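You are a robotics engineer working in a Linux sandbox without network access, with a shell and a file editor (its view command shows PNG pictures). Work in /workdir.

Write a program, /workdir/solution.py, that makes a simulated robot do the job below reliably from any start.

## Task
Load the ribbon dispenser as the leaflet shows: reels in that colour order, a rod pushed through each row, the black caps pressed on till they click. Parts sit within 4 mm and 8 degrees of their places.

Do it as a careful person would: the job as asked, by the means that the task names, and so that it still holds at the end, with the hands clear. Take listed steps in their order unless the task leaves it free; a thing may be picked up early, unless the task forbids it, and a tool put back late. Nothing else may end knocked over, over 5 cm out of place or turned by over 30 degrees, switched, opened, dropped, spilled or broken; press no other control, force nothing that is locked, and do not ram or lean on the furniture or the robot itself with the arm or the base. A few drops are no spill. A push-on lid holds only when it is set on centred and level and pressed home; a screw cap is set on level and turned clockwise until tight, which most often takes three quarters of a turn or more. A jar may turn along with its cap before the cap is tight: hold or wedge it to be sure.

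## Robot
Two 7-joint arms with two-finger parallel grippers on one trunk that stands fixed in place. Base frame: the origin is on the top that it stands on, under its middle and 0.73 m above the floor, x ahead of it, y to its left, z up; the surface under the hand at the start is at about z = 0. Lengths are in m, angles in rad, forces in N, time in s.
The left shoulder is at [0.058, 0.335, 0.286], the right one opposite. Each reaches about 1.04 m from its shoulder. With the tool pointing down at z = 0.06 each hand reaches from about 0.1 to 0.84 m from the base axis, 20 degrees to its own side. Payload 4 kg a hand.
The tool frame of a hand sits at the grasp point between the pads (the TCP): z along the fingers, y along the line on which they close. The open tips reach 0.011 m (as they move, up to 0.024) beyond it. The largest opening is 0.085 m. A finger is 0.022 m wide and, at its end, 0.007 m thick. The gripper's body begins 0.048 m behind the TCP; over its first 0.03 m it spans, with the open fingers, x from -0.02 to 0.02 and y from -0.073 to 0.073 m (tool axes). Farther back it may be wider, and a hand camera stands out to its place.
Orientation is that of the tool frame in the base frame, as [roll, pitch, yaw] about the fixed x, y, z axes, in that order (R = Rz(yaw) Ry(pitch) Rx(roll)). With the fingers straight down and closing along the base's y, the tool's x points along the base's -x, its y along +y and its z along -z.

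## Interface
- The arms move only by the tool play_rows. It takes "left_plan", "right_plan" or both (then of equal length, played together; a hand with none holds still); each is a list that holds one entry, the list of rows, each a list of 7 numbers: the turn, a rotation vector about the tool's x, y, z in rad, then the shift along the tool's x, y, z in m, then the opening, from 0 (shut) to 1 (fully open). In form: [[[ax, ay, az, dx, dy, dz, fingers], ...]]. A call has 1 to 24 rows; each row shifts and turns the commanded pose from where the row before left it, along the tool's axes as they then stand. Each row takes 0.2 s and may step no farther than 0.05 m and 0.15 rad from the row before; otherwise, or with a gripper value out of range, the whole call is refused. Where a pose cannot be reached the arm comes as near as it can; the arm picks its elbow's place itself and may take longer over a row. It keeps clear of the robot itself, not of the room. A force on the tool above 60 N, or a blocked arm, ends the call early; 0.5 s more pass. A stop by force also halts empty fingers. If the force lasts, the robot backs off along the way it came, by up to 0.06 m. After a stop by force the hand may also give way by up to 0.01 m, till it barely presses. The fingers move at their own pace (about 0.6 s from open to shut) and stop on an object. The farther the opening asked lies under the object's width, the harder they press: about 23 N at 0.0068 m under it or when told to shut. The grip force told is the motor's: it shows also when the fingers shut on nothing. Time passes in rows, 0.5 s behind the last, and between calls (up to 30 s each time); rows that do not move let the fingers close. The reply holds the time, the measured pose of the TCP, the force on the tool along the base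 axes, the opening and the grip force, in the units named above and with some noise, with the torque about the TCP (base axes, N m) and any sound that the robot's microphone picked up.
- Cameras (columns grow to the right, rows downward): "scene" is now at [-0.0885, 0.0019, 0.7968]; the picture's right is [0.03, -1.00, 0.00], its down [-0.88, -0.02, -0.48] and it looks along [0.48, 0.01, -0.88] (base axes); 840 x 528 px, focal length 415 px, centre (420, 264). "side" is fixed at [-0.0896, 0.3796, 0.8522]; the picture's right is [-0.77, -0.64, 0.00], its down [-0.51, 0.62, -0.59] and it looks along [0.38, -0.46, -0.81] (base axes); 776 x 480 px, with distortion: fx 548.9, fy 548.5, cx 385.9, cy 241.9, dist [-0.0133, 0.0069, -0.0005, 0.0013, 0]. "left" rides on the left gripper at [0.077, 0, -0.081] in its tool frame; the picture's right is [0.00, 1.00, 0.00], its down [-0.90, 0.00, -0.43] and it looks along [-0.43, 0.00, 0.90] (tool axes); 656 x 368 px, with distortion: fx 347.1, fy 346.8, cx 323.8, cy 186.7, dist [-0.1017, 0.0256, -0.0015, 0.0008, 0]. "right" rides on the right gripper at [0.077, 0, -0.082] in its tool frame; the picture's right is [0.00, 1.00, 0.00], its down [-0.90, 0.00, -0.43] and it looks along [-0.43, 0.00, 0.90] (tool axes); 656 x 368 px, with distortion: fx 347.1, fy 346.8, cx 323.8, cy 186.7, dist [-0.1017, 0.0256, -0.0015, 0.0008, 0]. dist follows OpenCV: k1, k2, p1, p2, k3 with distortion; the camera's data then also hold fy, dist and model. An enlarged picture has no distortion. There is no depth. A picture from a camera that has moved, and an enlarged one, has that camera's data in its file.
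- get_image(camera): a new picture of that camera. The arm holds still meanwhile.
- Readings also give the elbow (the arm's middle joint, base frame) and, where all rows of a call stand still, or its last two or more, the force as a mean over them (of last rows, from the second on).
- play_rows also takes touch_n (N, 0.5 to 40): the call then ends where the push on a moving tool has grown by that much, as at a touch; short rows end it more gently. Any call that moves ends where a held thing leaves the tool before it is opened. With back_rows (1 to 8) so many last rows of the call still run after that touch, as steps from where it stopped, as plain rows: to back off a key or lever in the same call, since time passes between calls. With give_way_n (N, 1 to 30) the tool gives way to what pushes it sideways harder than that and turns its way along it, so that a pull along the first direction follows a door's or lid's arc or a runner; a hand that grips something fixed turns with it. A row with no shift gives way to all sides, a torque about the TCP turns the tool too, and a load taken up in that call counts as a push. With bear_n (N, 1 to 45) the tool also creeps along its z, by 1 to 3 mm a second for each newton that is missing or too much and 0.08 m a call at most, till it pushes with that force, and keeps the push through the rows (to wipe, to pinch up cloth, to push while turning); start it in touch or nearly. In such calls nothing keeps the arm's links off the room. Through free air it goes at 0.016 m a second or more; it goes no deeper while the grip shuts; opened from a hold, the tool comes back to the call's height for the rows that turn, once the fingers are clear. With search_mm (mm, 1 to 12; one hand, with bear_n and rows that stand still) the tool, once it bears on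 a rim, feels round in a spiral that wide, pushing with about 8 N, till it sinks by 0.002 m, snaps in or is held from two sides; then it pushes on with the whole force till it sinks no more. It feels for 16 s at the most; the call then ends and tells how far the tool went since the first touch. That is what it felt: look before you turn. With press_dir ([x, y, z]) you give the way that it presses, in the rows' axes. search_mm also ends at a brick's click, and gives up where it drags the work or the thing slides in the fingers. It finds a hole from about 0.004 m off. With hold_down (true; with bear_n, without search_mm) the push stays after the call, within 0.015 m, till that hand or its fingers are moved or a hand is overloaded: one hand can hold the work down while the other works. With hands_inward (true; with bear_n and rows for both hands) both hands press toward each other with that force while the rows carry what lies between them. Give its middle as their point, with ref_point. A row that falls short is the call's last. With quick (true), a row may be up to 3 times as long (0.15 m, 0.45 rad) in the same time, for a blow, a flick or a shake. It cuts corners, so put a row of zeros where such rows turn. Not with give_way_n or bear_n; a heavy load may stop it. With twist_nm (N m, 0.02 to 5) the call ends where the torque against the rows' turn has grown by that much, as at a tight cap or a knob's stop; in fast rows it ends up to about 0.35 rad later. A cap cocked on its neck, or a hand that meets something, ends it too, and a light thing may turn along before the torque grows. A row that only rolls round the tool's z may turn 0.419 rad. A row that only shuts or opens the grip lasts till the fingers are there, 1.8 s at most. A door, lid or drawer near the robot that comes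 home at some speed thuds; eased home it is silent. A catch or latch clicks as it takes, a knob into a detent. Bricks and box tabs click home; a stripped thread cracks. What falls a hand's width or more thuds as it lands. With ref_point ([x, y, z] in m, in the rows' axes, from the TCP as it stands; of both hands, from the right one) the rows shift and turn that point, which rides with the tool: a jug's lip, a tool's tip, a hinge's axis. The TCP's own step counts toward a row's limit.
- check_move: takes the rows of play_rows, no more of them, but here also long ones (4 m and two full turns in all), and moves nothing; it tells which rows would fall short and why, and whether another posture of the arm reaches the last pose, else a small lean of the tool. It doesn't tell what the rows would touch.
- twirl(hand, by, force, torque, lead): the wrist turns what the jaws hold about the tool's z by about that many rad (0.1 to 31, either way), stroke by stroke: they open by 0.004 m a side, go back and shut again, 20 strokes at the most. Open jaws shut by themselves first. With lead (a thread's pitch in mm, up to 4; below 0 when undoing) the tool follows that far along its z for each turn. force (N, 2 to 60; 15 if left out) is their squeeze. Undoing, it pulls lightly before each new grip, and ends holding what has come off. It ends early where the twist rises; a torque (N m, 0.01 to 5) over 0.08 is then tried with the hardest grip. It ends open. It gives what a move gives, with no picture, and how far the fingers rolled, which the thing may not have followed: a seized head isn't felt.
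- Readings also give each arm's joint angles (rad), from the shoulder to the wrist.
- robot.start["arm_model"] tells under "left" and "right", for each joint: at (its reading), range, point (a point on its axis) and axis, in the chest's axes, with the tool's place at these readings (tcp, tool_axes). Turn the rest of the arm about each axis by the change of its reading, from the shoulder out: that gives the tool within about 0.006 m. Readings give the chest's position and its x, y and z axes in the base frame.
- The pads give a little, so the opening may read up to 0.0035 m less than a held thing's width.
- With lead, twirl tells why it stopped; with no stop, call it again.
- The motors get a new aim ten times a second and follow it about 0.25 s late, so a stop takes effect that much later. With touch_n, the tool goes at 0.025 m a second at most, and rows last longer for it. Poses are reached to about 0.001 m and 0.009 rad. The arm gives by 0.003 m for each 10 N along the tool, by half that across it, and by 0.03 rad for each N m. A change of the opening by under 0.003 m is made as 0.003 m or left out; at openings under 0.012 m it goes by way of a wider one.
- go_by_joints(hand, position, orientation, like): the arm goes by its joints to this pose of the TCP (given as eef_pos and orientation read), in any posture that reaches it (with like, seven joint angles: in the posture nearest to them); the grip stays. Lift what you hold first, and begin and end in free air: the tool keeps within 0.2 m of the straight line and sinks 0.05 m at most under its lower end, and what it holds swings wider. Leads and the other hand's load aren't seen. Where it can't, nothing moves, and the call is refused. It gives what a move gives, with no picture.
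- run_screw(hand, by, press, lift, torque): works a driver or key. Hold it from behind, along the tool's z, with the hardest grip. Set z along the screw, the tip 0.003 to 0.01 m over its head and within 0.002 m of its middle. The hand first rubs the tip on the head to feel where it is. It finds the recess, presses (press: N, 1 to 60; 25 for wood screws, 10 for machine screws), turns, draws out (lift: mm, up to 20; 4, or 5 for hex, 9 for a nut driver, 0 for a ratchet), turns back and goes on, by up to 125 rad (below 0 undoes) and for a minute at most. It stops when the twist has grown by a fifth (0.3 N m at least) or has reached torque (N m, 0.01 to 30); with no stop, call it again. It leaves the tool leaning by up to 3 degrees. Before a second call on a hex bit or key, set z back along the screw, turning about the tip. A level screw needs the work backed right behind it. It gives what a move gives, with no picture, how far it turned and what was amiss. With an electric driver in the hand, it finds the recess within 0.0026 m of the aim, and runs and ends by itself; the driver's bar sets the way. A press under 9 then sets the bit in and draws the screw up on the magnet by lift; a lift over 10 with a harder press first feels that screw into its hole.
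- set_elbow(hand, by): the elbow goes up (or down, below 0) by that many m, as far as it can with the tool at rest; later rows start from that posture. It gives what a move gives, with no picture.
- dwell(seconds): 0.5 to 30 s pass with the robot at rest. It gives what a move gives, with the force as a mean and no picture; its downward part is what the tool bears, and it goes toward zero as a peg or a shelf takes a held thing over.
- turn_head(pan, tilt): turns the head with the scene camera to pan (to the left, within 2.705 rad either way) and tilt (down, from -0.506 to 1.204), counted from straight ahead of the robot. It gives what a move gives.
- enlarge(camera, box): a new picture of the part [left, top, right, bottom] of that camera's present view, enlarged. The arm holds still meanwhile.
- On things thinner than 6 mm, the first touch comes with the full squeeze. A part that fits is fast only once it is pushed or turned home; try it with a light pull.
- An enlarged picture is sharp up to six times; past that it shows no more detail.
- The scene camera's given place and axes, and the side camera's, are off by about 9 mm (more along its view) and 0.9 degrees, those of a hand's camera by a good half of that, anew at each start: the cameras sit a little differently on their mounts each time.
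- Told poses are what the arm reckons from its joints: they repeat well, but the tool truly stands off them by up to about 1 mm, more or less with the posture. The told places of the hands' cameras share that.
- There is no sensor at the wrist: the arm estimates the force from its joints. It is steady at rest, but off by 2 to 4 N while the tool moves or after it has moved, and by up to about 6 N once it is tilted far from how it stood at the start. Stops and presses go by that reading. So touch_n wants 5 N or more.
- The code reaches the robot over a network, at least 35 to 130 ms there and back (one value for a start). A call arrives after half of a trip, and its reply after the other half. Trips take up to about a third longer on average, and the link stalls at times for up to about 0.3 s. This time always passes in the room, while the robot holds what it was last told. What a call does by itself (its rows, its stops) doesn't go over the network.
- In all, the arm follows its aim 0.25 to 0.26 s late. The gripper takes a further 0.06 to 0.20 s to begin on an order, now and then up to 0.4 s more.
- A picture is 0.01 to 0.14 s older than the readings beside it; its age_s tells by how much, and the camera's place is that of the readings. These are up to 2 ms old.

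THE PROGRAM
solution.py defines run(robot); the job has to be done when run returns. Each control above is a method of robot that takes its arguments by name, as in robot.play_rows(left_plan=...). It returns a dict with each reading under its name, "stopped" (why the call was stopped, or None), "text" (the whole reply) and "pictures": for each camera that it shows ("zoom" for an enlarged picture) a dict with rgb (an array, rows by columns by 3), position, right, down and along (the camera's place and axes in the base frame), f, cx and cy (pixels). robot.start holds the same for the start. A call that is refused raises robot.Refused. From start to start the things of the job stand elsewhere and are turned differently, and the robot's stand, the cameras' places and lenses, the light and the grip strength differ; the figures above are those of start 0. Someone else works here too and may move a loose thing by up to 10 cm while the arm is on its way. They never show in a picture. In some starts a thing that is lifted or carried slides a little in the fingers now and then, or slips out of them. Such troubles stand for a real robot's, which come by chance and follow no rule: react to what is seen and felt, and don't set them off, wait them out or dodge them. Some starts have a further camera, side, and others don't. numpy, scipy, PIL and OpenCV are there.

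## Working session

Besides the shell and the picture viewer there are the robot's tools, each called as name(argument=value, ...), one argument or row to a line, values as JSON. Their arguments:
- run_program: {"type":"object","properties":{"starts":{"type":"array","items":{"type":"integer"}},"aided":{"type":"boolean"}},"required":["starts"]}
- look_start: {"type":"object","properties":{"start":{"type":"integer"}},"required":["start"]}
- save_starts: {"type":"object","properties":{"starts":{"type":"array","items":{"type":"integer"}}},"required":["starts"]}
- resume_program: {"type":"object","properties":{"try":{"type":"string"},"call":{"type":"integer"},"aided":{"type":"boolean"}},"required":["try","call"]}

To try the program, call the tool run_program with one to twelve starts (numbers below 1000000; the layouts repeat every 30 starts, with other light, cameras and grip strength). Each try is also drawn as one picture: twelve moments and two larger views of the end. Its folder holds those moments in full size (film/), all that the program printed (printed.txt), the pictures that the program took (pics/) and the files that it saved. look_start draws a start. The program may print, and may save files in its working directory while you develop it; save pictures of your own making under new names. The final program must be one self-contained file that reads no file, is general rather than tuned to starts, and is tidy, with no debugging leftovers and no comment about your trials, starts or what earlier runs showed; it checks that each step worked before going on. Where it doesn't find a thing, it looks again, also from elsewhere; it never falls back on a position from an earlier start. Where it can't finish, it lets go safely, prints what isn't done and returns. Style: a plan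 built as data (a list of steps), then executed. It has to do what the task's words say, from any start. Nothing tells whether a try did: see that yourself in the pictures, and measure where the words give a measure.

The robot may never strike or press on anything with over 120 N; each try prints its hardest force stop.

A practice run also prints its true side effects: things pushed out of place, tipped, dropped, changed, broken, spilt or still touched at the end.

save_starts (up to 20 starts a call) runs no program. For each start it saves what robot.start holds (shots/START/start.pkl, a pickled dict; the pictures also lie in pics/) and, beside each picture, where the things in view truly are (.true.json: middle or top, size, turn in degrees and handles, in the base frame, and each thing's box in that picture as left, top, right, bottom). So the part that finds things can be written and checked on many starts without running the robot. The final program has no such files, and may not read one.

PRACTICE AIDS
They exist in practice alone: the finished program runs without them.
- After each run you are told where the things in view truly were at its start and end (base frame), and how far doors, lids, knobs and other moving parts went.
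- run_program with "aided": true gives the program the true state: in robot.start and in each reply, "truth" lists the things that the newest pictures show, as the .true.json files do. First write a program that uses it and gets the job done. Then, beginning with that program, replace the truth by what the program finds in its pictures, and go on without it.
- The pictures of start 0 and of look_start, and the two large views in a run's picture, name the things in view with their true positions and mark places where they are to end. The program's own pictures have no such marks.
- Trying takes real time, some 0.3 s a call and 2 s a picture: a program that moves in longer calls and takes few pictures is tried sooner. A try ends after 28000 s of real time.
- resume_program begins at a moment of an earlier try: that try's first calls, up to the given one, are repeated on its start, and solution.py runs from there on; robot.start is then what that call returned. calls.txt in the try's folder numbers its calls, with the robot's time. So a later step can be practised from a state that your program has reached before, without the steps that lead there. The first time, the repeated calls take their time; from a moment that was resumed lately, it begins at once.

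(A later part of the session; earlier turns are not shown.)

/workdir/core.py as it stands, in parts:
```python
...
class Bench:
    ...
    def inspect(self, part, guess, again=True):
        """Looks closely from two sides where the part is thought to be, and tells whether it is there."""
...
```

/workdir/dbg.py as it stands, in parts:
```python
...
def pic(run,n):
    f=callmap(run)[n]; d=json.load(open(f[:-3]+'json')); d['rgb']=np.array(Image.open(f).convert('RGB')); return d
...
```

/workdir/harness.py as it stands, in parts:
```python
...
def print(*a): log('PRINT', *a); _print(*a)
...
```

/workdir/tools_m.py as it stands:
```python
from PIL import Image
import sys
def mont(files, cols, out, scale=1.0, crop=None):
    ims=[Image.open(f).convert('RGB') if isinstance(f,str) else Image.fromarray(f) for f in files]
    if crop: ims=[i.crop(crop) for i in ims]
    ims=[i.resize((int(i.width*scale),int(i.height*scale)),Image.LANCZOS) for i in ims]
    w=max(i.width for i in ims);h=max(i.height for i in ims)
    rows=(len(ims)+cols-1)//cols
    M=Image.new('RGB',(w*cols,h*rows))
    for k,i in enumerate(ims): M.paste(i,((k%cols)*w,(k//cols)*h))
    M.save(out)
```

```bash
cd /workdir; cat parts/h_job.py
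```

```text
# ---------------------------------------------------------------- the job

TRIES, PLACE_TOLERANCE, ANGLE_TOLERANCE = 9, 0.004, np.radians(8)
ROD_HOME, CAP_HOME = -WALL_OUT - ROD_NECK, WALL_OUT + CAP_END
ROD_BEFORE, CAP_STARTED = -WALL_OUT - ROD_TIP - 0.02, CAP_HOME + 0.004
ROD_STARTED = 0.08  # a rod that is less deep in its row tips when it is let go
ROD_OVERHANG = ROD_STARTED + 0.017  # how far its tip has to stand before the TCP to get there
CAP_SHOWN = 0.032  # this far short of the rod, the wall doesn't hide a held cap from the hand's camera
POCKET_OFFSETS = np.array([0, 1, -1, 0.5, -0.5, 2, -2, 1.5, -1.5, 3, -3]) / 1000
HOLE_OFFSETS = 0.0025 * np.array([0 * Z, Z, -Z, X, -X])
RESTING_SPOTS = list(product((-0.09, -0.04, 0.01, 0.05, 0.095), (0.11, 0.15, 0.21, 0.27, 0.41, 0.47)))
PRESSES = range(10, 41, 3)  # the rising forces on a cap, in newtons
GIVE = 0.0004  # how far a pressing hand gives way for each newton


@dataclass(eq=False)
class Step:
    """One part and the action that fits it. Places are those of its middle, in the dispenser's frame."""
    action: Callable
    part: Part
    row: str
    brought: np.ndarray  # where the hand brings it
    place: np.ndarray  # where it ends
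    tries: int = 0

    @property
    def sense(self):
        """How the part's axis ends, along the rods or against them."""
        return -1 if self.part.kind is CAP else 1

    def __str__(self):
        return f"{self.part} of the {self.row} row"


def make_plan(colours):
    """The job as a list of steps: the reels in these colours, then the rods, then the caps."""
    rows = (("far", np.array([ROW_X, 0, AXLE_Z])), ("near", np.array([-ROW_X, 0, AXLE_Z])))
    pockets = [(row, middle + (k - 1.5) * PITCH * Y) for row, middle in rows for k in range(4)]
    return ([Step(Job.seat_reel, Part(REEL, colour), row, pocket, pocket)
             for colour, (row, pocket) in zip(colours, pockets)] +
            [Step(Job.thread_rod, Part(ROD, "wood"), row, middle + ROD_BEFORE * Y, middle + ROD_HOME * Y)
             for row, middle in rows] +
            [Step(Job.press_cap, Part(CAP, "black"), row, middle + CAP_STARTED * Y, middle + CAP_HOME * Y)
             for row, middle in rows])


def holds(part):
    """Ways in which the part may lie in the fingers, as (cost, hold). A slanting rod lies in the pads' corners."""
    kind = part.kind
    pitches = 0.155 * np.array((-6, -4.5, -3, -1, 0, 1, 3, 4.5, 6) if kind is ROD else range(-10, 11))
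    for way in (1, -1):
        for pitch, (rank, along) in product(pitches, enumerate(kind.grips)):
            axis = way * np.array([np.cos(pitch), 0, np.sin(pitch)])
            depth = kind.depth + 0.009 * abs(np.tan(pitch)) * (kind is ROD)
            hold = Hold(kind, part.colour, depth * Z - along * axis, axis)
            if hold.points()[:, 2].min() > BODY_FRONT - 0.012:
                yield 3 * abs(pitch) + 0.4 * rank, hold
        if kind is not ROD:
            yield 2, Hold(kind, part.colour, (finger_reach(0.02) + kind.width / 6) * Z, way * Y)


class Job(Bench):
    """The actions on the parts, and the running of the plan."""

    def __init__(self, robot):
        super().__init__(robot)
        self.plan, self.failed_grasps, self.troubles = [], [], (Trouble, robot.Refused)

    def bringing(self, step, hold):
        """The pose in which its own hand brings the step's part with that hold, or None if the hold won't do."""
        arm = self.arms[hold.kind.hand]
        pose = arm.placing(hold, self.dispenser.at(step.brought), step.sense * self.dispenser.way)
        fit = norm(hold.axis[1:]) < 0.4 and (hold.kind is not ROD or hold.at(ROD_TIP)[0] > ROD_OVERHANG)
        if fit and arm.reaches(pose) and self.room(arm, pose, hold.width, step.part) > -0.0005:
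            return pose

    def usable(self, arm, step):
        """The pose in which the hand brings the step's part with its present hold."""
        pose = self.bringing(step, arm.hold)
        if pose is None or arm.side != step.part.kind.hand:
            raise Trouble(f"the {step.part} needs a better grip")
        return pose

    def grasps(self, arm, step):
        """Ways to grip the step's part as (cost, pose, hold). Those like one that has failed there cost more."""
        part = step.part
        failed = [pose.R for pose in self.failed_grasps if part.distance(pose.p) < 0.03]
        for cost, hold in holds(part):
            upright = hold.tool_for(part.centre, part.axis)
            cost += 2 * (self.bringing(step, hold) is None)
            for roll in np.arange(-31, 32) * 0.1:
                pose = upright.turned(roll * part.axis, part.centre)
                if pose.tilt < 1:
                    failures = sum((abs((pose.R * other).sum(0)) > 0.9).all() for other in failed)
                    yield cost + pose.tilt + 0.2 * angle_between(pose.R[:, 0], arm.inward) + 1.5 * failures, pose, hold

    def best_grasp(self, arm, step):
        """The pose and the opening of the grasp that costs least, where each millimetre of room lacking counts too."""
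        best, least = None, np.inf
        for cost, pose, hold in sorted(self.grasps(arm, step), key=lambda option: option[0]):
            if cost < least and arm.reaches(pose) and arm.reaches(pose.back(0.05)):
                room = min(self.room(arm, pose.back(back), opening, step.part)
                           for back, opening in ((0, hold.width), (0, hold.opening), (0.025, hold.opening)))
                cost += 1500 * max(0, 0.0008 - room)
                if room > -0.003 and cost < least:
                    best, least = (pose, hold.opening), cost
        if best is None:
            raise Trouble(f"the fingers can't get at the {step.part}")
        return best

    def fetch(self, step):
        """Grips the step's part and takes it out of where it lies."""
        part = step.part
        arm = self.hand_for(part.kind, part.centre)
        self.misses.append(replace(part))
        pose, opening = self.best_grasp(arm, step)
        self.failed_grasps.append(pose)
        self.travel(arm, pose.back(0.055), opening)
        arm.go(pose.back(0.03))
        if not arm.feel(pose, 8, 0.002):
            raise Trouble(f"something is in the way to the {part}")
        arm.take(part)
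        self.misses.pop()
        self.failed_grasps.clear()
        self.lift(arm)
        self.track_dispenser()
        return arm

    def lift(self, arm):
        """Raises what the hand holds. A rod that is in a row is first set level and drawn out."""
        part, way = arm.held(arm.pose), self.dispenser.way
        depth = self.depth(part)
        if depth > 0:
            level = arm.aim.turned(rotvec(swing(part.axis, way)), part.at(ROD_TIP - depth))
            arm.go(level, level.moved(-(depth + 0.012) * way), step=0.01)
        arm.go(arm.aim.moved(0.03 * Z), step=0.015)

    def check_hold(self, arm):
        """Sees how a reel or a cap lies in the fingers now."""
        guess, closing = arm.held(arm.pose), arm.pose.R[:, 1]

        def between_pads(states):
            aside = (states[:, :3] - arm.pose.p) @ closing
            return np.column_stack([states[:, :3] - np.outer(aside - np.clip(aside, -0.001, 0.001), closing),
                                    squared(states[:, 3:] @ arm.pose.R) @ arm.pose.R.T])

        states = np.concatenate([poses_near(guess.centre, spread, guess.axis, spread / guess.kind.reach, 1000)
                                 for spread in (0.002, 0.006, 0.012)])
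        seen = guess.match([self.look_at(arm, guess)], states, between_pads)
        if seen.score < 0.6 * SURE:
            raise Trouble(f"the {seen} can't be made out in the fingers")
        arm.note_hold(seen)

    def gauge_rod(self, arm):
        """Sees how a rod lies in the fingers now, by following its shaft from them toward the hand's camera."""
        rod, wide, gripped = arm.held(arm.pose), arm.look(), -arm.hold.centre[0] / arm.hold.axis[0]
        points, axis = [rod.at(gripped)], rod.axis
        for _ in range(3):
            guess = points[-1] + 0.024 * axis
            points.append(self.zoom(guess, 0, wide).gauge(guess, axis, ROD_RADIUS))
            axis = unit(points[-1] - points[-2])
        grip, first, second, last = points
        axis = unit(last - first)
        if norm(np.cross(second - first, axis)) > 0.001 or norm(np.cross(grip - first, axis)) > 0.015:
            raise Trouble(f"the {rod} can't be made out in the fingers")
        arm.note_hold(replace(rod, centre=first + ((grip - first) @ axis - gripped) * axis, axis=axis))

    def resting_poses(self, arm):
        """Poses that set the held part on a free spot where its own hand gets at it, as (cost, pose)."""
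        things = [part for part in self.parts if part is not arm.part and part.centre is not None]
        slants = (0,) if abs(arm.hold.axis[2]) < 0.7 else (0, 0.2, -0.2)  # from these it rocks back level
        axes = [Z, -Z, *(unit(heading(self.dispenser.place[2] + k * np.pi / 4) + slant * Z)
                         for k in range(8) for slant in slants)]
        own = self.arms[arm.part.kind.hand]
        for (x, y), side, axis in product(RESTING_SPOTS, (1, -1), axes):
            lain = replace(arm.part, centre=self.dispenser.at([x, side * y, 0]), axis=axis)
            lain.centre += (BOARD_Z * (y < BOARD[1, 1]) - lain.points()[:, 2].min()) * Z
            points = lain.points()
            room = min(0.04, self.dispenser.free_round(points), *(thing.distance(points).min() for thing in things))
            handy = self.hand_for(lain.kind, lain.centre) is own and own.reaches(Pose(lain.centre, own.rest.R))
            if room > 0.012 and handy and box_distance(points, WORKSPACE).max() < -0.08:
                for roll in np.arange(-3, 3.2, 0.25):
                    pose = arm.hold.tool_for(lain.centre, axis, roll)
                    effort = 0.3 * pose.turn_to(arm.aim) + 3 * norm(pose.p - arm.aim.p)
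                    if pose.tilt < 1:
                        yield abs(axis[2]) * (8 - 100 * room) + pose.tilt + effort - 25 * room, pose

    def lay_down(self, arm):
        """Sets what the hand holds on a free spot, with its axis level if that can be."""
        with suppress(Trouble):
            (self.gauge_rod if arm.part.kind is ROD else self.check_hold)(arm)
        for _, pose in sorted(self.resting_poses(arm), key=lambda option: option[0]):
            if arm.reaches(pose) and self.room(arm, pose.moved(0.003 * Z), arm.hold.opening) > 0:
                self.travel(arm, pose.moved(0.025 * Z))
                arm.feel(pose.moved(-0.012 * Z), 6, 0.002, 0.003)
                arm.release()
                return
        raise Trouble(f"there is no free spot for the {arm.part}")

    def in_place(self, seen, step):
        return (norm(seen.centre - self.dispenser.at(step.place)) < PLACE_TOLERANCE and
                abs(seen.axis @ self.dispenser.way) > np.cos(ANGLE_TOLERANCE))

    def shows_done(self, view, step):
        """Whether the view bears out the step's part in its place, and no pose near it much better."""
        place, way = self.dispenser.at(step.place), step.sense * self.dispenser.way

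        def match(shift, wobble):
            low, high = np.r_[place - shift, way - wobble], np.r_[place + shift, way + wobble]
            return step.part.match([view], RANDOM.uniform(low, high, (1500, 6)),
                                   lambda states: with_unit_axes(np.clip(states, low, high)), EXACT[1:-1],
                                   self.dispenser.entry).score

        return match(0.002, 0.03) > max(SURE * (1 if step.part.kind is ROD else 0.75), 0.8 * match(0.012, 0.3))

    def note_done(self, step):
        step.part.centre, step.part.axis = self.dispenser.at(step.place), step.sense * self.dispenser.way
        if step.part not in self.fitted:
            self.fitted.append(step.part)

    def confirm(self, step, view):
        if not self.shows_done(view, step):
            raise Trouble(f"the {step.part} isn't seen in its place")

    def seat_reel(self, step):
        """Lowers the reel into its pocket, feeling for it along the row if it lands on a divider."""
        if self.in_place(step.part, step):
            return self.note_done(step)
        arm = self.fetch(step)
        self.travel(arm, self.usable(arm, step).moved(0.055 * Z))
        for offset in POCKET_OFFSETS:
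            self.check_hold(arm)
            goal = self.usable(arm, step).moved(offset * self.dispenser.way)
            arm.go(goal.moved(0.022 * Z), step=0.015)
            if arm.feel(goal.moved(-0.002 * Z), 6, 0.006, 0.004):
                arm.release()
                self.note_done(step)
                arm.go(arm.aim.moved(0.055 * Z), step=0.02)
                return self.confirm(step, arm.look())
            arm.go(goal.moved(0.035 * Z), step=0.015)
        raise Trouble(f"the {step.part} won't go into its pocket")

    def start_rod(self, step):
        """Takes the rod and pushes it in as far as the fingers can follow."""
        arm, way = self.fetch(step), self.dispenser.way
        self.travel(arm, self.usable(arm, step).moved(0.02 * Z))
        for offset in HOLE_OFFSETS:
            self.gauge_rod(arm)
            start = self.usable(arm, step).moved(offset)
            hand = self.dispenser.local(start.at(hand_points(arm.hold.width)))
            stroke = -WALL_OUT - hand[hand[:, 2] < WALL_Z + 0.005, 1].max() - 0.003
            arm.go(start, step=0.01)
            if arm.feel(start.moved(stroke * way), 10, 0.003):
                arm.release()
                arm.go(arm.aim.moved(0.045 * Z), step=0.02)
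                return
            arm.go(start, step=0.01)
        raise Trouble("the rod won't go into its row")

    def get_behind(self, arm, point, way):
        """Brings the shut fingers down a little short of the point."""
        self.travel(arm, arm.behind(point - 0.012 * way, way).moved(0.04 * Z), 0)
        if not arm.feel(arm.behind(point - 0.012 * way, way), 8, 0.002, 0.01):
            raise Trouble(f"something is in the way of the {arm.side} fingers")

    def thread_rod(self, step):
        """Starts the rod in its row, and pushes it home by its head with the shut fingers."""
        rod, arm = step.part, self.arms["right"]
        if self.in_place(rod, step):
            return self.note_done(step)
        if self.depth(rod) <= 0:
            self.start_rod(step)
        elif self.depth(rod) < ROD_STARTED or angle_between(rod.axis, self.dispenser.way) > 0.1 or step.tries % 3 == 0:
            self.fetch(step)
            raise Trouble("the rod had stuck, and has been drawn out for a new start")
        way, home = self.dispenser.way, self.dispenser.at(step.place + ROD_END * Y)
        self.get_behind(arm, home + (rod.at(ROD_END) - home) @ way * way, way)
        through = arm.feel(arm.behind(home + 0.004 * way, way), 10, 0.007)
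        rod.centre = self.dispenser.at(step.place) + (arm.pose.p - arm.behind(home, way).p) @ way * way
        arm.go(arm.aim.moved(-0.01 * way), arm.aim.moved(0.05 * Z - 0.01 * way), step=0.02)
        if not through:
            raise Trouble("the rod won't go home")
        self.note_done(step)
        self.confirm(step, self.zoom(rod.centre, 0.16))

    def back_rod(self, step):
        """Sets the right hand's shut fingers against the head of the row's rod."""
        arm, way = self.arms["right"], self.dispenser.way
        head = self.dispenser.at([step.place[0], ROD_HOME + ROD_END, AXLE_Z])
        self.get_behind(arm, head, way)
        arm.feel(arm.behind(head + 0.005 * way, way), 7, 0.008, 0.002)

    def start_cap(self, step):
        """Takes the cap and slips it over the rod's tip, feeling round for that if it doesn't go on."""
        arm = self.fetch(step)
        way, arm.clicked = self.dispenser.way, False
        self.travel(arm, self.usable(arm, step).moved(CAP_SHOWN * way))
        self.back_rod(step)
        for offset in HOLE_OFFSETS:
            self.check_hold(arm)
            goal = self.usable(arm, step).moved(offset)
            arm.go(goal.moved(0.016 * way), step=0.01)
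            if arm.feel(goal.moved(-0.003 * way), 8, 0.007, 0.002):
                arm.release()
                arm.go(arm.aim.moved(0.045 * Z), step=0.02)
                return
            arm.go(goal.moved(CAP_SHOWN * way), step=0.01)
        raise Trouble("the cap won't go onto the rod's tip")

    def move_both(self, goals, step):
        """Moves both hands at once and lets them settle. Tells whether that ran to its end."""
        paths = {arm: arm.path([goal], step) for arm, goal in goals.items()}
        count, plans = max(map(len, paths.values())) + 2, {}
        for arm, path in paths.items():
            plans |= arm.plan(path + path[-1:] * (count - len(path)))
        reply = self.robot.play_rows(**plans)
        for arm, goal in goals.items():
            arm.read(reply)
            arm.aim = arm.pose if reply["stopped"] else goal
        return not reply["stopped"]

    def squeeze(self):
        """Presses the hands together along the rods, ever harder till just past a click, and parts them again."""
        ways = {arm: arm.inward[1] * self.dispenser.way for arm in self.arms.values()}
        for force in PRESSES:
            clicked = self.arms["left"].clicked
            goals = {arm: arm.aim.moved(GIVE * np.clip(force + arm.force @ way, 0, 7) * way)
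                     for arm, way in ways.items()}
            if not self.move_both(goals, 0.004) or clicked:
                break
        for distance in (0, 0.025):
            self.move_both({arm: arm.pose.moved(-distance * way) for arm, way in ways.items()}, 0.01)

    def press_cap(self, step):
        """Starts the cap on its rod, and presses it till it clicks while the other hand backs the rod."""
        cap, arm = step.part, self.arms["left"]
        if self.dispenser.on_tip(cap.centre):
            self.back_rod(step)
        else:
            self.start_cap(step)
        way = self.dispenser.way
        home = self.dispenser.at(step.place + CAP_END * Y + HOLE_OFFSETS[(step.tries - 1) % len(HOLE_OFFSETS)])
        self.get_behind(arm, home + ((cap.centre - home) @ way + CAP_END) * way, -way)
        arm.feel(arm.behind(home, -way), 8, 0.008, 0.002)
        self.squeeze()
        if not arm.clicked:
            raise Trouble("the cap didn't click")
        arm.clicked = False
        self.note_done(step)
        self.free_hands()

    def free_hands(self):
        """Draws the hands back from the work, has them set down what they hold, and sends them to rest."""
        for arm in self.arms.values():
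            if arm.part and arm.part.kind is CAP and self.dispenser.on_tip(arm.held(arm.pose).centre):
                arm.release()
            if arm.part:
                self.lift(arm)
            elif arm.aim.p[2] < TRAVEL_HEIGHTS[0]:
                arm.go(arm.aim.back(0.05), step=0.02)
        for arm in self.arms.values():
            if arm.part:
                self.make_way(arm)
                self.lay_down(arm)
                arm.go(arm.aim.back(0.05), step=0.02)
        self.make_way()

    def locked(self, step):
        """Whether a rod or a cap that came after it holds the step's part in its row, or may do so."""
        later = [other.part for other in self.plan[self.plan.index(step):]
                 if other.tries and other.row == step.row and other.part.kind is not step.part.kind]
        return any(part in self.fitted or part.centre is None or self.depth(part) > 0 for part in later)

    def review(self):
        """Looks over the fitted reels and rods, and tells which aren't seen in place. Loose ones are taken up again."""
        self.free_hands()
        if not self.track_dispenser():
            self.find_dispenser()
        view, amiss = self.zoom(self.dispenser.at(AXLE_Z * Z), 0.16), []
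        for step in self.plan:
            if step.part in self.fitted:
                self.note_done(step)
                if not (step.part.kind is CAP or self.shows_done(view, step) or
                        self.inspect(step.part, replace(step.part), False) and self.in_place(step.part, step)):
                    print(f"{step}: no longer seen in its place")
                    amiss.append(step)
                    if not self.locked(step):
                        self.fitted.remove(step.part)
        self.make_way()
        return amiss

    def perform(self, step):
        step.tries += 1
        self.locate(step.part)
        step.action(self, step)

    def undone(self):
        return [step for step in self.plan if step.part not in self.fitted]

    def next_step(self):
        """The first step that is undone. A reel that keeps failing waits for other reels to get out of its way."""
        reels = [step for step in self.undone() if step.part.kind is REEL]
        return min(reels, key=lambda step: step.tries // 3) if reels else self.undone()[0]

    def persist(self, action):
        """Runs an action, up to three times if it meets with trouble."""
        for left in (2, 1, 0):
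            try:
                return action()
            except self.troubles as trouble:
                if not left:
                    raise
                print(f"Once more: {trouble}")

    def execute(self, plan):
        """Takes the steps in their order, with a review after each sort of part and after any trouble."""
        self.plan, self.parts, amiss = plan, [step.part for step in plan], []
        self.survey(self.board_views(), REEL, ROD)
        while self.undone():
            step = self.next_step()
            if step.tries == TRIES:
                raise Trouble(f"the {step} failed {TRIES} times")
            try:
                self.perform(step)
                if any(other.part.kind is step.part.kind for other in self.undone()):
                    continue
            except self.troubles as trouble:
                print(f"{step}: {trouble}")
            amiss = self.persist(self.review)
        if amiss:
            raise Trouble("the last review didn't find in its place: " + ", ".join(map(str, amiss)))

    def give_up(self):
        """Leaves the hands empty and clear. What can't be set on a free spot is set down where it is."""
        with suppress(*self.troubles):
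            self.free_hands()
        for arm in self.arms.values():
            with suppress(*self.troubles):
                if arm.part:
                    arm.feel(arm.aim.moved(-arm.aim.p[2] * Z), 6, 0.002)
                    arm.release()
                arm.go(arm.aim.raised(0.2))


def run(robot):
    job = Job(robot)
    try:
        job.persist(job.ready_arms)
        job.persist(job.calibrate)
        job.execute(make_plan(job.persist(job.read_leaflet)))
        print("Done: the dispenser is loaded.")
    except Exception as trouble:
        job.give_up()
        print(f"Stopped: {trouble}")
        print("Not done:", ", ".join(map(str, job.undone())) or ("the last check" if job.plan else "the whole job"))
```

```bash
cd /workdir; cat harness.py | head -120; cat rep.py; ls runs/046_start31088; grep -n -i "shut on" runs/046_start*/printed.txt
```

```text
# ======== development harness ========
import pickle, time as _time, traceback
np.set_printoptions(precision=1, suppress=True, linewidth=200)
LOG = open('log.txt', 'w'); RECORDS = []; _print = print
CONFIG = __CONFIG__
def log(*a): LOG.write(' '.join(map(str, a)) + '\n'); LOG.flush()
def print(*a): log('PRINT', *a); _print(*a)
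class Spy:
    def __init__(s, robot): s.r = robot; s.start = robot.start; s.Refused = robot.Refused; s.n = 0; s.t = 0; s.truth = []; s.drop = None
    def __getattr__(s, name):
        def call(**kw):
            s.n += 1
            r = getattr(s.r, name)(**kw); s.t = r.get('time', s.t)
            for k, p in (r.get('pictures') or {}).items(): p['n'] = (s.n, k); p['truth'] = r.get('truth', [])
            s.text = r.get('text')
            if r.get('heard') or (r.get('stopped') and 'touch_n' not in kw): log('   call', s.n, 'heard', r.get('heard'), 'stopped', r.get('stopped'))
            return r
        return call
_vinit = View.__init__
def _init(s, picture, camera): _vinit(s, picture, camera); s.n = picture.get('n'); s.truth = picture.get('truth', []); globals()['LASTVIEW'] = s
View.__init__ = _init
def true_error(seen, views):
    key = {'rod': 'rod', 'cap': 'cap', 'reel': seen.colour + ' ribbon'}[seen.kind.name]
    T = [t for v in views for t in v.truth if key in t['name']]
    if not T: return None, ''
    t = min(T, key=lambda t: norm(seen.centre - t['centre']))
    return t, 'err %s true yaw %s tilt %s' % ((seen.centre - t['centre']) * 1000, t.get('yaw'), t.get('tilt'))
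_match = Part.match
def match(s, views, states, *a, **kw):
    import sys
    seen = _match(s, views, states, *a, **kw); t, e = true_error(seen, views); who = sys._getframe(1).f_code.co_name
    if who == 'match' and sys._getframe(2).f_code.co_name == 'closest_match': who = 'inspect'
    if who == 'match': SCORES.append(round(float(seen.score), 2))
    else: log('   %s %s %s score %.2f at %s axis %s %s' % (who, [v.n[0] for v in views], seen, seen.score, seen.centre * 1000, np.round(seen.axis, 2).tolist(), e))
    RECORDS.append(dict(who=who, kind=s.kind.name, colour=s.colour, views=[(v.n, v.camera.mount.copy(), v.camera.grey.copy()) for v in views], seen=(seen.centre, seen.axis, seen.score), truth=t, guess=states.mean(0), poses={k: tuple(a.pose) for k, a in JOB.arms.items()}, place=JOB.dispenser.place.copy()))
    return seen
Part.match = match
_gauge = Job.gauge_rod
def gauge_rod(s, arm):
    before = arm.hold
    try: _gauge(s, arm)
    except Trouble as t: log('   GAUGE failed', SPY.n, t); raise
    seen = arm.held(arm.pose); log('   gauge', SPY.n, 'hold', before.centre * 1000, '%.3f ->' % before.axis[2], arm.hold.centre * 1000, '%.3f' % arm.hold.axis[2], true_error(seen, [LASTVIEW])[1], 'tilt %.1f' % np.degrees(np.arccos(seen.axis[2])))
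Job.gauge_rod = gauge_rod
SCORES = []; _done = Job.shows_done
def shows_done(s, view, step):
    SCORES.clear(); r = _done(s, view, step); log('   shows_done', view.n[0], view.camera.name, step.part, r, *SCORES); return r
Job.shows_done = shows_done
_fit = Dispenser.fit
def fit(s, views, *a):
    r = _fit(s, views, *a)
    if a[1] == 0.003: return r
    pass; T = [t for v in views for t in v.truth if 'dispenser' in t['name']]
    log('   fit', [v.n[0] for v in views], views[0].camera.name, '%.2f' % r, s.place * 1000, T and (T[0]['centre'], T[0]['yaw']) or ''); return r
Dispenser.fit = fit
_arrived = Arm.arrived
def arrived(s, reply, goal, free):
    try: return _arrived(s, reply, goal, free)
    except Trouble as t:
        log('   TROUBLE call', SPY.n, t, 'goal', goal.p * 1000, 'off', (s.pose.p - goal.p) * 1000, 'joints', np.round(reply[s.side + '_joint angles'], 2).tolist(), [v for k, v in reply.items() if 'out of reach' in k], 'F', s.force); raise
Arm.arrived = arrived
_str = Arm.straighten
def straighten(s):
    if STEP: log('   STRAIGHTEN call', SPY.n + 1, s.side, np.round(s.joints, 2).tolist())
    _str(s)
Arm.straighten = straighten
_mind = Arm.mind_elbow
def mind(s):
    n, e = SPY.n, s.elbow; _mind(s)
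    if SPY.n > n or abs(e[1]) > 0.5: log('   ELBOW call', SPY.n, s.side, e * 1000, s.elbow * 1000)
Arm.mind_elbow = mind
_feel = Arm.feel
def feel(s, goal, *a):
    import sys
    if sys._getframe(1).f_code.co_name == 'start_rod' and FAULTS.get(STEP.row):
        kind, v = FAULTS[STEP.row].pop(0); way = JOB.dispenser.way; log('   FAULT', kind, v)
        if kind == 'shallow': goal = goal.moved(-(JOB.depth(s.held(goal)) - v) * way)
        else: s.go(s.aim.moved(np.array(v))); goal = goal.moved(np.array(v))
    n = SPY.n; r = _feel(s, goal, *a); log('   feel', s.side, n + 1, 'calls', SPY.n - n, r, (s.pose.p - goal.p) * 1000, 'F', s.force, 'w %.1f' % (s.width * 1000)); return r
Arm.feel = feel
_sight = Bench.sightings
def sightings(s, part, views):
    r = _sight(s, part, views); log('   sightings', [v.n[0] for v in views], part, *['%.2f%s' % (x.score, np.round(x.centre * 1000).astype(int)) for x in r[:4]]); return r
Bench.sightings = sightings
_perform = Job.perform
def perform(s, step):
    global STEP
    STEP = step; log('STEP', step, 'try', step.tries + 1, 'call', SPY.n, 't', SPY.t, 'real %.0f cpu %.0f' % (_time.time() - T0, _time.process_time())); _perform(s, step)
Job.perform = perform
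_best = Job.best_grasp
def best(s, arm, step):
    p, o = _best(s, arm, step); log('   GRASP', step.part, 'axis', np.round(step.part.axis @ p.R, 1).tolist(), 'tilt %.2f room %.1f' % (p.tilt, 1000 * s.room(arm, p, o, step.part))); return p, o
Job.best_grasp = best
_both = Job.move_both
def both(s, goals, step):
    r = _both(s, goals, step); L, R = s.arms['left'], s.arms['right']; log('   squeeze', r, L.clicked, L.force[1], R.force[1], 'y %.1f %.1f' % (L.pose.p[1] * 1000, R.pose.p[1] * 1000)); return r
Job.move_both = both
_travel = Bench.travel
def travel(s, arm, goal, opening=None):
    key = '%s %s' % (STEP.part.colour, STEP.row) if STEP else None
    if arm.part and key in DROPS:
        share, spin = DROPS.pop(key); mid = arm.aim.raised(0.11).toward(goal.raised(0.11), share); mid = mid.turned(np.array(spin, float), mid.p)
        arm.go(arm.aim.raised(0.11), mid); log('   DROP', key)
        SPY.play_rows(**{arm.side + '_plan': [[[0] * 6 + [(arm.hold.width + 0.012) / 0.085]]]}); arm.grip(0)
    _travel(s, arm, goal, opening)
Bench.travel = travel
_jinit = Job.__init__
def jinit(s, robot):
    global JOB
    JOB = s; _jinit(s, robot)
Job.__init__ = jinit
_give = Job.give_up
def give_up(s):
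    log(traceback.format_exc()[-700:]); _give(s)
Job.give_up = give_up
_run = run
def run(robot):
    global SPY, T0, STEP, DROPS, FAULTS
# one compact line per try from the harness log
import sys,re,glob,numpy as np
for f in sorted(sum((glob.glob(f'/workdir/runs/{a}*/log.txt') for a in sys.argv[1:]),[])):
    L=open(f).read().split('\n'); out=[f.split('/')[-2]]
    def sc(pat): 
        v=[float(m.group(1)) for l in L for m in [re.search(pat+r'.*?score (\d\.\d+)',l)] if m]; return '%d-%d'%(min(v)*100,max(v)*100) if v else '-'
    out+=['insp']+[sc(r'inspect .*? %s '%k) for k in('reel','rod','cap')]+['hold']+[sc(r'check_hold .*? %s '%k) for k in('reel','rod','cap')]
    d={k:[float(l.split()[-2]) for l in L if 'shows_done' in l and f' {k} ' in l] for k in('reel','rod','cap')}
    out+=['done']+['%d'%(100*min(v)) if v else '-' for v in d.values()]+['F%d'%sum('shows_done' in l and 'False' in l for l in L)]
    out+=['feelF%d'%sum('   feel' in l and 'False' in l for l in L),'fit',*['%d'%(100*float(re.search(r' (\d\.\d\d) ',l).group(1))) for l in L if '   fit ' in l][:4]]
    out+=['snap',*[l.split()[3] for a,l in zip(L,L[1:]) if 'heard snap' in a and 'squeeze' in l],L[-2].replace('END ','')]
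    print(*out)
    for l in L:
        if 'TROUBLE' in l and 'slipped' not in l or 'STRAIGHTEN' in l or 'stopped' in l and 'stopped None' not in l: print('    ',l.strip()[:210])
calls.txt
film
film.png
log.txt
pics
printed.txt
records.pkl
solution.py
runs/046_start31088/printed.txt:1:black cap of the far row: the fingers did not shut on the black cap as they should
runs/046_start31220/printed.txt:1:black cap of the far row: the fingers did not shut on the black cap as they should
```

```bash
cd /workdir; sed -n 255,290p runs/046_start31088/calls.txt | cut -c1-250; grep -n -i "cap" runs/046_start31088/log.txt | cut -c1-250 | head -40
```

```text
255 403.4 s play_rows
256 406.1 s play_rows
257 406.2 s enlarge
258 406.3 s enlarge
259 412.8 s enlarge
260 412.9 s enlarge
261 424.0 s play_rows
262 425.8 s play_rows
263 425.9 s get_image
264 425.9 s enlarge
265 429.0 s play_rows
266 430.8 s play_rows
267 430.8 s get_image
268 430.9 s enlarge
269 434.7 s play_rows
270 435.4 s play_rows
271 437.4 s play_rows
272 438.6 s play_rows
273 439.7 s play_rows
274 440.9 s play_rows
275 441.8 s play_rows
276 444.8 s play_rows
277 446.6 s play_rows
278 450.8 s go_by_joints
279 450.9 s enlarge
280 450.9 s enlarge
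281 460.9 s play_rows
282 462.7 s play_rows
283 462.8 s get_image
284 462.8 s enlarge
285 465.8 s play_rows
286 467.6 s play_rows
287 467.6 s get_image
288 467.7 s enlarge
289 468.6 s get_image
290 473.2 s play_rows
122:STEP black cap of the far row try 1 call 258 t 406.1 real 332 cpu 58
123:   sightings [259, 260] black cap 0.52[218  53  28] 0.49[218 108  28] 0.42[265 -25  28] 0.40[285 -43  28]
124:   sightings [259, 260] black cap 0.50[218  53  28] 0.50[218 108  28] 0.42[265 -25  28] 0.40[285 -43  28]
125:   inspect [264, 268] black cap score 0.59 at [222.2  54.3  20.1] axis [0.01, -1.0, 0.01] 
126:   GRASP black cap axis [1.0, -0.0, -0.0] tilt 0.01 room 6.1
128:PRINT black cap of the far row: the fingers did not shut on the black cap as they should
141:STEP black cap of the far row try 2 call 280 t 450.8 real 388 cpu 73
142:   inspect [284, 288] black cap score 0.33 at [218.6  52.9  12.2] axis [-0.02, 0.96, 0.29] 
143:   sightings [289] black cap 0.47[229 -28  28] 0.29[224  47  28]
144:   inspect [292, 296] black cap score 0.60 at [226.7 -27.7  20.4] axis [0.17, -0.98, 0.03] 
145:   GRASP black cap axis [1.0, -0.0, -0.0] tilt 0.03 room 0.9
151:   check_hold [309] black cap score 0.49 at [376.1  47.2  41.9] axis [0.01, -1.0, 0.06] 
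164:STEP black cap of the near row try 1 call 331 t 534.2 real 488 cpu 78
165:   inspect [335, 339] black cap score 0.60 at [222.7 108.8  20.9] axis [0.02, -1.0, 0.01] 
166:   GRASP black cap axis [1.0, -0.0, -0.0] tilt 0.01 room 6.1
171:   check_hold [352] black cap score 0.51 at [296.4  47.4  42.9] axis [0.0, -1.0, 0.02] 
```

```bash
cd /workdir; sed -n 120,152p runs/046_start31088/log.txt | cut -c1-250; grep -n "STEP black" -A12 runs/046_start31220/log.txt | head -40 | cut -c1-200; python3 - <<'E'
from dbg import *
r='046_start31088'
ims=[pic(r,n)['rgb'] for n in (263,264,268,283,284,289)]
import inspect
print(inspect.getsource(mont))
E
```

```text
   shows_done 258 scene wood rod True 0.46 0.47
   shows_done 258 scene wood rod True 0.49 0.5
STEP black cap of the far row try 1 call 258 t 406.1 real 332 cpu 58
   sightings [259, 260] black cap 0.52[218  53  28] 0.49[218 108  28] 0.42[265 -25  28] 0.40[285 -43  28]
   sightings [259, 260] black cap 0.50[218  53  28] 0.50[218 108  28] 0.42[265 -25  28] 0.40[285 -43  28]
   inspect [264, 268] black cap score 0.59 at [222.2  54.3  20.1] axis [0.01, -1.0, 0.01] 
   GRASP black cap axis [1.0, -0.0, -0.0] tilt 0.01 room 6.1
   feel left 271 calls 1 True [ 0.  -0.3 -0.5] F [ 1.1 -0.7  1.5] w 34.4
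PRINT black cap of the far row: the fingers did not shut on the black cap as they should
   STRAIGHTEN call 278 left [1.14, -0.12, 1.25, 1.72, 0.12, 1.46, 1.67]
   fit [279] scene 0.55 [335.6 -70.2   0.9] 
   shows_done 280 scene yellow reel True 0.61 0.61
   shows_done 280 scene orange reel True 0.63 0.65
   shows_done 280 scene red reel True 0.7 0.73
   shows_done 280 scene pink reel True 0.73 0.74
   shows_done 280 scene purple reel True 0.58 0.59
   shows_done 280 scene blue reel True 0.69 0.69
   shows_done 280 scene teal reel True 0.7 0.71
   shows_done 280 scene green reel True 0.75 0.76
   shows_done 280 scene wood rod True 0.46 0.47
   shows_done 280 scene wood rod True 0.49 0.51
STEP black cap of the far row try 2 call 280 t 450.8 real 388 cpu 73
   inspect [284, 288] black cap score 0.33 at [218.6  52.9  12.2] axis [-0.02, 0.96, 0.29] 
   sightings [289] black cap 0.47[229 -28  28] 0.29[224  47  28]
   inspect [292, 296] black cap score 0.60 at [226.7 -27.7  20.4] axis [0.17, -0.98, 0.03] 
   GRASP black cap axis [1.0, -0.0, -0.0] tilt 0.03 room 0.9
   feel left 299 calls 1 True [-0.1 -0.5  0.2] F [ 0.5 -0.2  0.4] w 34.1
   fit [302] scene 0.21 [335.7 -70.   -1.6] 
   fit [302] scene 0.22 [328.1 -70.    0.2] 
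   feel right 306 calls 1 True [0.4 0.3 0.3] F [-1.3  0.3  1.1] w 0.0
   feel right 307 calls 1 True [-0.2 -3.1  0.2] F [ 0.  -1.5 -0.2] w 0.0
   check_hold [309] black cap score 0.49 at [376.1  47.2  41.9] axis [0.01, -1.0, 0.06] 
   feel left 311 calls 1 True [-0.6  1.2  0.1] F [-0.7  2.9  0.6] w 20.1
119:STEP black cap of the far row try 1 call 256 t 431.0 real 330 cpu 57
120-   sightings [257, 258] black cap 0.60[217 154  28] 0.53[217 208  28] 0.42[284  36  28] 0.40[284  62  28]
121-   sightings [257, 258] black cap 0.62[217 154  28] 0.53[218 208  28] 0.42[284  29  28] 0.40[284  62  28]
122-   inspect [262, 266] black cap score 0.63 at [221.2 154.8  20. ] axis [-0.01, -1.0, 0.03] 
123-   GRASP black cap axis [1.0, -0.0, -0.0] tilt 0.10 room 3.7
124-   feel left 269 calls 1 True [-0.3  0.2  0.1] F [-3.2  2.7  1.6] w 33.6
125-PRINT black cap of the far row: the fingers did not shut on the black cap as they should
126-   fit [276] scene 0.65 [334.5  31.   -5.4] 
127-   shows_done 277 scene yellow reel True 0.72 0.73
128-   shows_done 277 scene orange reel True 0.69 0.69
129-   shows_done 277 scene red reel True 0.71 0.74
130-   shows_done 277 scene pink reel True 0.7 0.71
131-   shows_done 277 scene purple reel True 0.71 0.72
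--
137:STEP black cap of the far row try 2 call 277 t 473.6 real 397 cpu 73
138-   inspect [281, 285] black cap score 0.32 at [217.4 154.4  12.1] axis [-0.02, 0.97, 0.25] 
139-   sightings [286] black cap 0.52[223 104  28] 0.39[223 188  28] 0.32[280 188  28] 0.31[324 185  28]
140-   inspect [289, 293] black cap score 0.48 at [221.  104.8  19.1] axis [-0.29, 0.96, 0.05] 
141-   GRASP black cap axis [-1.0, 0.0, -0.0] tilt 0.11 room 1.2
142-   feel left 296 calls 1 True [-0.2  0.   0.8] F [-1.7  1.5 -0.4] w 33.6
143-   fit [299] scene 0.39 [334.5  31.   -5.5] 
144-   feel right 305 calls 1 True [ 0.2  0.2 -0.2] F [-0.3 -0.1  1.8] w 0.0
145-   feel right 306 calls 1 True [ 0.1 -5.5  0.2] F [-0.6 -1.6  1.7] w 0.0
146-   check_hold [308] black cap score 0.55 at [374.3 149.6  41.9] axis [0.0, 0.99, 0.11] 
147-PRINT black cap of the far row: the black cap needs a better grip
148-   check_hold [315] black cap score 0.63 at [374.6 150.4  72.9] axis [0.0, 0.99, 0.1] 
149-   feel left 317 calls 3 False [-0.   0.2 11.4] F [-1.6  1.2 -1.3] w 19.5
--
161:STEP black cap of the far row try 3 call 327 t 559.0 real 473 cpu 84
162-   inspect [331, 335] black cap score 0.60 at [345.3 140.3  19.2] axis [0.02, 1.0, 0.02] 
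163-   GRASP black cap axis [-1.0, 0.0, -0.0] tilt 0.02 room 5.5
164-   feel left 338 calls 1 True [-0.  -0.2  0.2] F [-3.1  0.5  0.1] w 34.4
165-   fit [341] scene 0.66 [334.5  31.   -6.4] 
166-   feel right 347 calls 1 True [ 0.3  0.1 -0.7] F [ 0.5 -1.4  2.2] w 0.0
167-   feel right 348 calls 1 True [ 0.3 -5.1  0.2] F [ 0.  -2.3  1. ] w 0.0
168-   check_hold [350] black cap score 0.54 at [374.  152.2  43.2] axis [-0.0, -1.0, -0.0] 
169-   feel left 352 calls 1 True [0.1 2.1 0.5] F [-1.3  5.7  0. ] w 20.0
170-   ELBOW call 355 left [150.  117.1 637. ] [192.1 193.  660.8]
171-   feel left 359 calls 1 True [ 0.2  0.1 -0.1] F [-0.7  2.2 -0.3] w 0.0
172-   feel left 360 calls 1 True [0.2 1.9 0.4] F [-1.5  5.8  1.1] w 0.0
def mont(files, cols, out, scale=1.0, crop=None):
    ims=[Image.open(f).convert('RGB') if isinstance(f,str) else Image.fromarray(f) for f in files]
    if crop: ims=[i.crop(crop) for i in ims]
    ims=[i.resize((int(i.width*scale),int(i.height*scale)),Image.LANCZOS) for i in ims]
    w=max(i.width for i in ims);h=max(i.height for i in ims)
    rows=(len(ims)+cols-1)//cols
    M=Image.new('RGB',(w*cols,h*rows))
    for k,i in enumerate(ims): M.paste(i,((k%cols)*w,(k//cols)*h))
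    M.save(out)
```

```bash
cd /workdir; ls runs/046_start31088/film runs/046_start31220/film; python3 - <<'E'
from dbg import *
ims=[pic('046_start31088',n)['rgb'] for n in (263,267,283,289)]+[pic('046_start31220',n)['rgb'] for n in (261,265,280,286)]
mont(ims,2,'v.png',0.9)
E
```

```text
runs/046_start31088/film:
00_0s.png
01_23s.png
02_54s.png
03_88s.png
04_112s.png
05_148s.png
06_200s.png
07_250s.png
08_312s.png
09_388s.png
10_513s.png
11_600s.png

runs/046_start31220/film:
00_0s.png
01_33s.png
02_68s.png
03_98s.png
04_124s.png
05_163s.png
06_229s.png
07_287s.png
08_361s.png
09_450s.png
10_619s.png
11_721s.png
```

View /workdir/v.png

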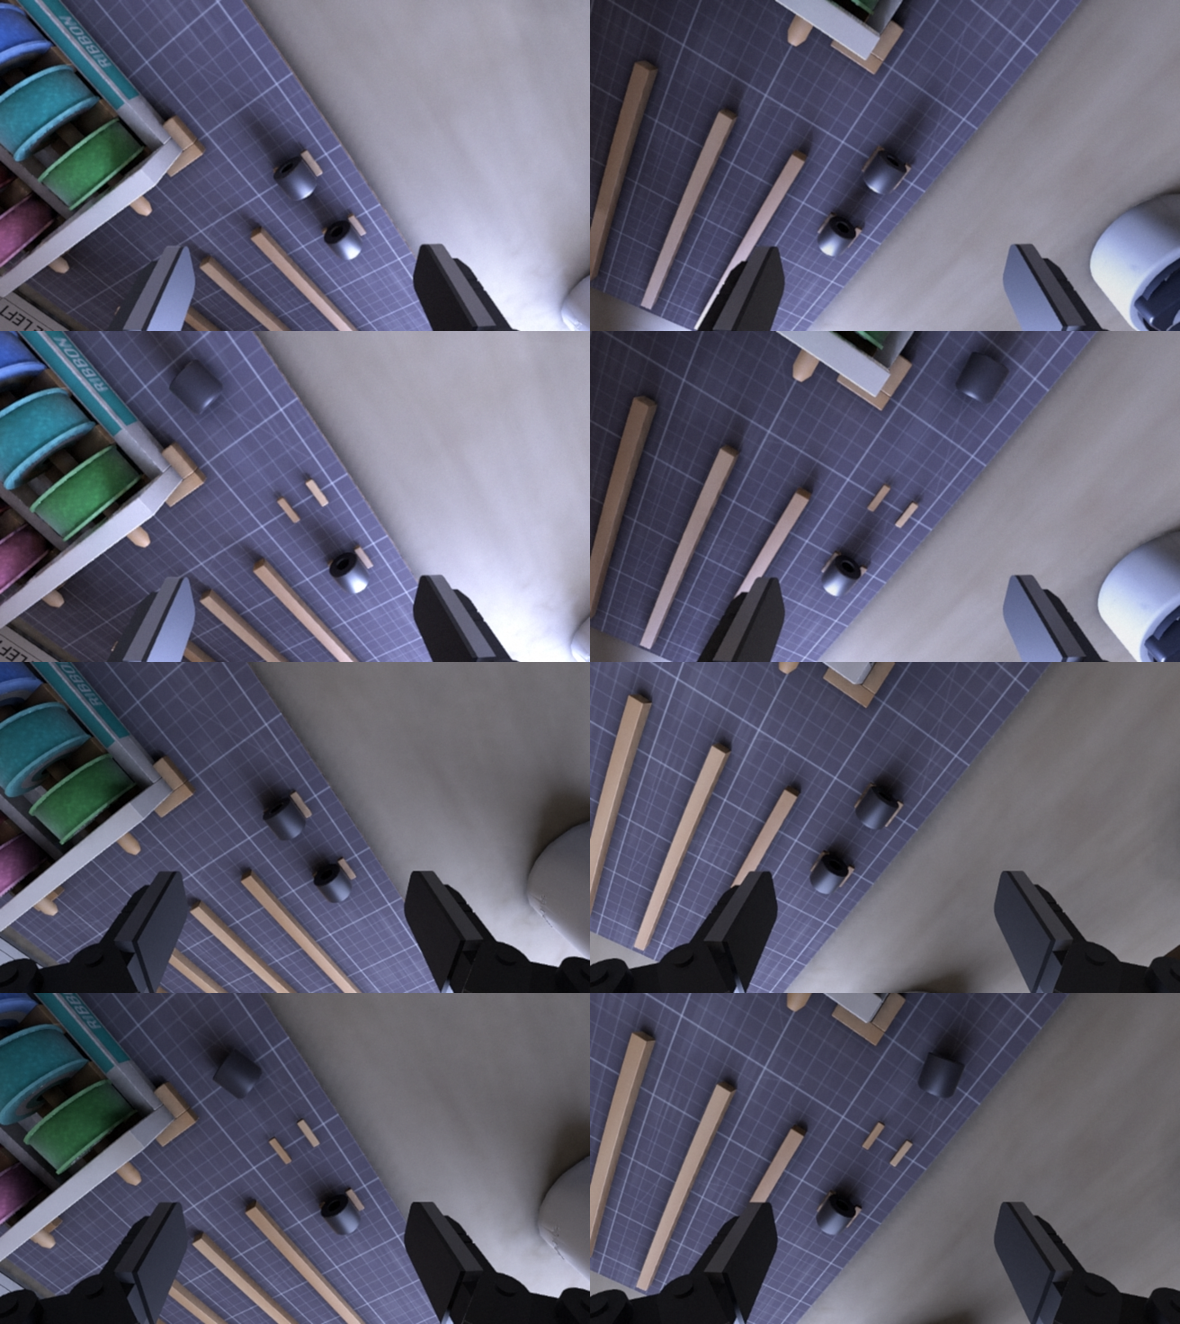

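```bash
cd /workdir; cat > solution.py <<'E'
import numpy as np
def run(robot):
    def caps(r): return [(t['name'],np.round(np.array(t['centre'])*1000,1).tolist()) for t in r.get('truth',[]) if 'cap' in t['name']]
    s=robot.start; print(s['left_eef_pos'],s['left_width'],s['time'])
    r=robot.get_image(camera='left'); print(caps(r))
    r=robot.play_rows(left_plan=[[[0,0,0,0,0,0,0]]]); print(r['left_width'],r['left_eef_pos'],r['left_wrist_force'],r.get('heard'))
    r=robot.get_image(camera='left'); print(caps(r))
E
```

```text
(no output)
```

resume_program(
  try="046_start31088",
  call=271,
  aided=true,
)

```text
start 31088: the program ran to its end; ended at 439 s after 3 calls; force stops 0; side effects: none; picture: runs/047_start31088/film.png
truly, at the start (base frame, m): green ribbon reel middle [0.292, 0.246, 0.036], turned 0.0 degrees; teal ribbon reel middle [0.387, 0.09, 0.036], turned 0.0 degrees; blue ribbon reel middle [0.292, 0.142, 0.036], turned 0.0 degrees; purple ribbon reel middle [0.387, 0.194, 0.036], turned 0.0 degrees; wooden rod middle [0.253, -0.287, 0.027], turned -157.0 degrees; pink ribbon reel middle [0.292, 0.194, 0.036], turned 0.0 degrees; red ribbon reel middle [0.387, 0.246, 0.036], turned 0.0 degrees; orange ribbon reel middle [0.292, 0.09, 0.036], turned 0.0 degrees; yellow ribbon reel middle [0.387, 0.142, 0.036], turned 0.0 degrees; wooden rod middle [0.211, -0.288, 0.027], turned -157.0 degrees; black end cap middle [0.222, 0.054, 0.022], turned 0.0 degrees; black end cap middle [0.222, 0.109, 0.022], turned 0.0 degrees; ribbon leaflet middle [0.59, -0.088, 0.133], turned -89.0 degrees; ribbon dispenser middle [0.335, -0.07, 0.036], turned -90.0 degrees; ribbon work board middle [0.325, -0.07, 0.013], turned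 -90.0 degrees
truly, at the end (base frame, m): green ribbon reel middle [0.296, -0.021, 0.042], turned 0.0 degrees; teal ribbon reel middle [0.296, -0.054, 0.042], turned 0.0 degrees; blue ribbon reel middle [0.295, -0.086, 0.042], turned 0.0 degrees; purple ribbon reel middle [0.295, -0.117, 0.042], turned 0.0 degrees; wooden rod middle [0.375, -0.075, 0.041], turned -180.0 degrees; pink ribbon reel middle [0.376, -0.021, 0.042], turned 0.0 degrees; red ribbon reel middle [0.376, -0.054, 0.042], turned 0.0 degrees; orange ribbon reel middle [0.375, -0.085, 0.042], turned 0.0 degrees; yellow ribbon reel middle [0.376, -0.117, 0.042], turned 0.0 degrees; wooden rod middle [0.295, -0.075, 0.041], turned -180.0 degrees; black end cap middle [0.226, -0.027, 0.022], turned 8.0 degrees; black end cap middle [0.222, 0.109, 0.022], turned 0.0 degrees; ribbon work board middle [0.325, -0.07, 0.013], turned -90.0 degrees; ribbon dispenser middle [0.335, -0.069, 0.036], turned -90.0 degrees; ribbon leaflet middle [0.59, -0.088, 0.133], turned -89.0 degrees
[0.2219, 0.0592, 0.0411] 0.0344 437.4
[('black end cap', [226.0, -27.0, 22.0]), ('black end cap', [222.0, 109.0, 22.0])]
0.0 [0.2221, 0.0589, 0.0413] [0.9, -0.7, 0.5] None
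[('black end cap', [226.0, -27.0, 22.0]), ('black end cap', [222.0, 109.0, 22.0])]
```

```bash
cd /workdir; cat > solution.py <<'E'
import numpy as np
def run(robot):
    def caps(r): return [(t['name'],np.round(np.array(t['centre'])*1000,1).tolist()) for t in r.get('truth',[]) if 'cap' in t['name']]
    s=robot.start; print(s['left_eef_pos'],s['left_width'],s['time'])
    r=robot.get_image(camera='left'); print(caps(r))
E
```

```text
(no output)
```

resume_program(
  try="046_start31088",
  call=269,
  aided=true,
)

```text
start 31088: the program ran to its end; ended at 435 s after 1 calls; force stops 0; side effects: none; picture: runs/048_start31088/film.png
truly, at the start (base frame, m): green ribbon reel middle [0.292, 0.246, 0.036], turned 0.0 degrees; teal ribbon reel middle [0.387, 0.09, 0.036], turned 0.0 degrees; blue ribbon reel middle [0.292, 0.142, 0.036], turned 0.0 degrees; purple ribbon reel middle [0.387, 0.194, 0.036], turned 0.0 degrees; wooden rod middle [0.253, -0.287, 0.027], turned -157.0 degrees; pink ribbon reel middle [0.292, 0.194, 0.036], turned 0.0 degrees; red ribbon reel middle [0.387, 0.246, 0.036], turned 0.0 degrees; orange ribbon reel middle [0.292, 0.09, 0.036], turned 0.0 degrees; yellow ribbon reel middle [0.387, 0.142, 0.036], turned 0.0 degrees; wooden rod middle [0.211, -0.288, 0.027], turned -157.0 degrees; black end cap middle [0.222, 0.054, 0.022], turned 0.0 degrees; black end cap middle [0.222, 0.109, 0.022], turned 0.0 degrees; ribbon leaflet middle [0.59, -0.088, 0.133], turned -89.0 degrees; ribbon dispenser middle [0.335, -0.07, 0.036], turned -90.0 degrees; ribbon work board middle [0.325, -0.07, 0.013], turned -90.0 degrees
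truly, at the end (base frame, m): green ribbon reel middle [0.296, -0.021, 0.042], turned 0.0 degrees; teal ribbon reel middle [0.296, -0.054, 0.042], turned 0.0 degrees; blue ribbon reel middle [0.295, -0.086, 0.042], turned 0.0 degrees; purple ribbon reel middle [0.295, -0.117, 0.042], turned 0.0 degrees; wooden rod middle [0.375, -0.075, 0.041], turned -180.0 degrees; pink ribbon reel middle [0.376, -0.021, 0.042], turned 0.0 degrees; red ribbon reel middle [0.376, -0.054, 0.042], turned 0.0 degrees; orange ribbon reel middle [0.375, -0.085, 0.042], turned 0.0 degrees; yellow ribbon reel middle [0.376, -0.117, 0.042], turned 0.0 degrees; wooden rod middle [0.295, -0.075, 0.041], turned -180.0 degrees; black end cap middle [0.222, 0.054, 0.022], turned -1.0 degrees; black end cap middle [0.222, 0.109, 0.022], turned 0.0 degrees; ribbon dispenser middle [0.335, -0.069, 0.036], turned -90.0 degrees; ribbon work board middle [0.325, -0.07, 0.013], turned -90.0 degrees; ribbon leaflet middle [0.59, -0.088, 0.133], turned -89.0 degrees
[0.2223, 0.0608, 0.0962] 0.0344 434.7
[('black end cap', [222.0, 54.0, 22.0]), ('black end cap', [222.0, 109.0, 22.0])]
```

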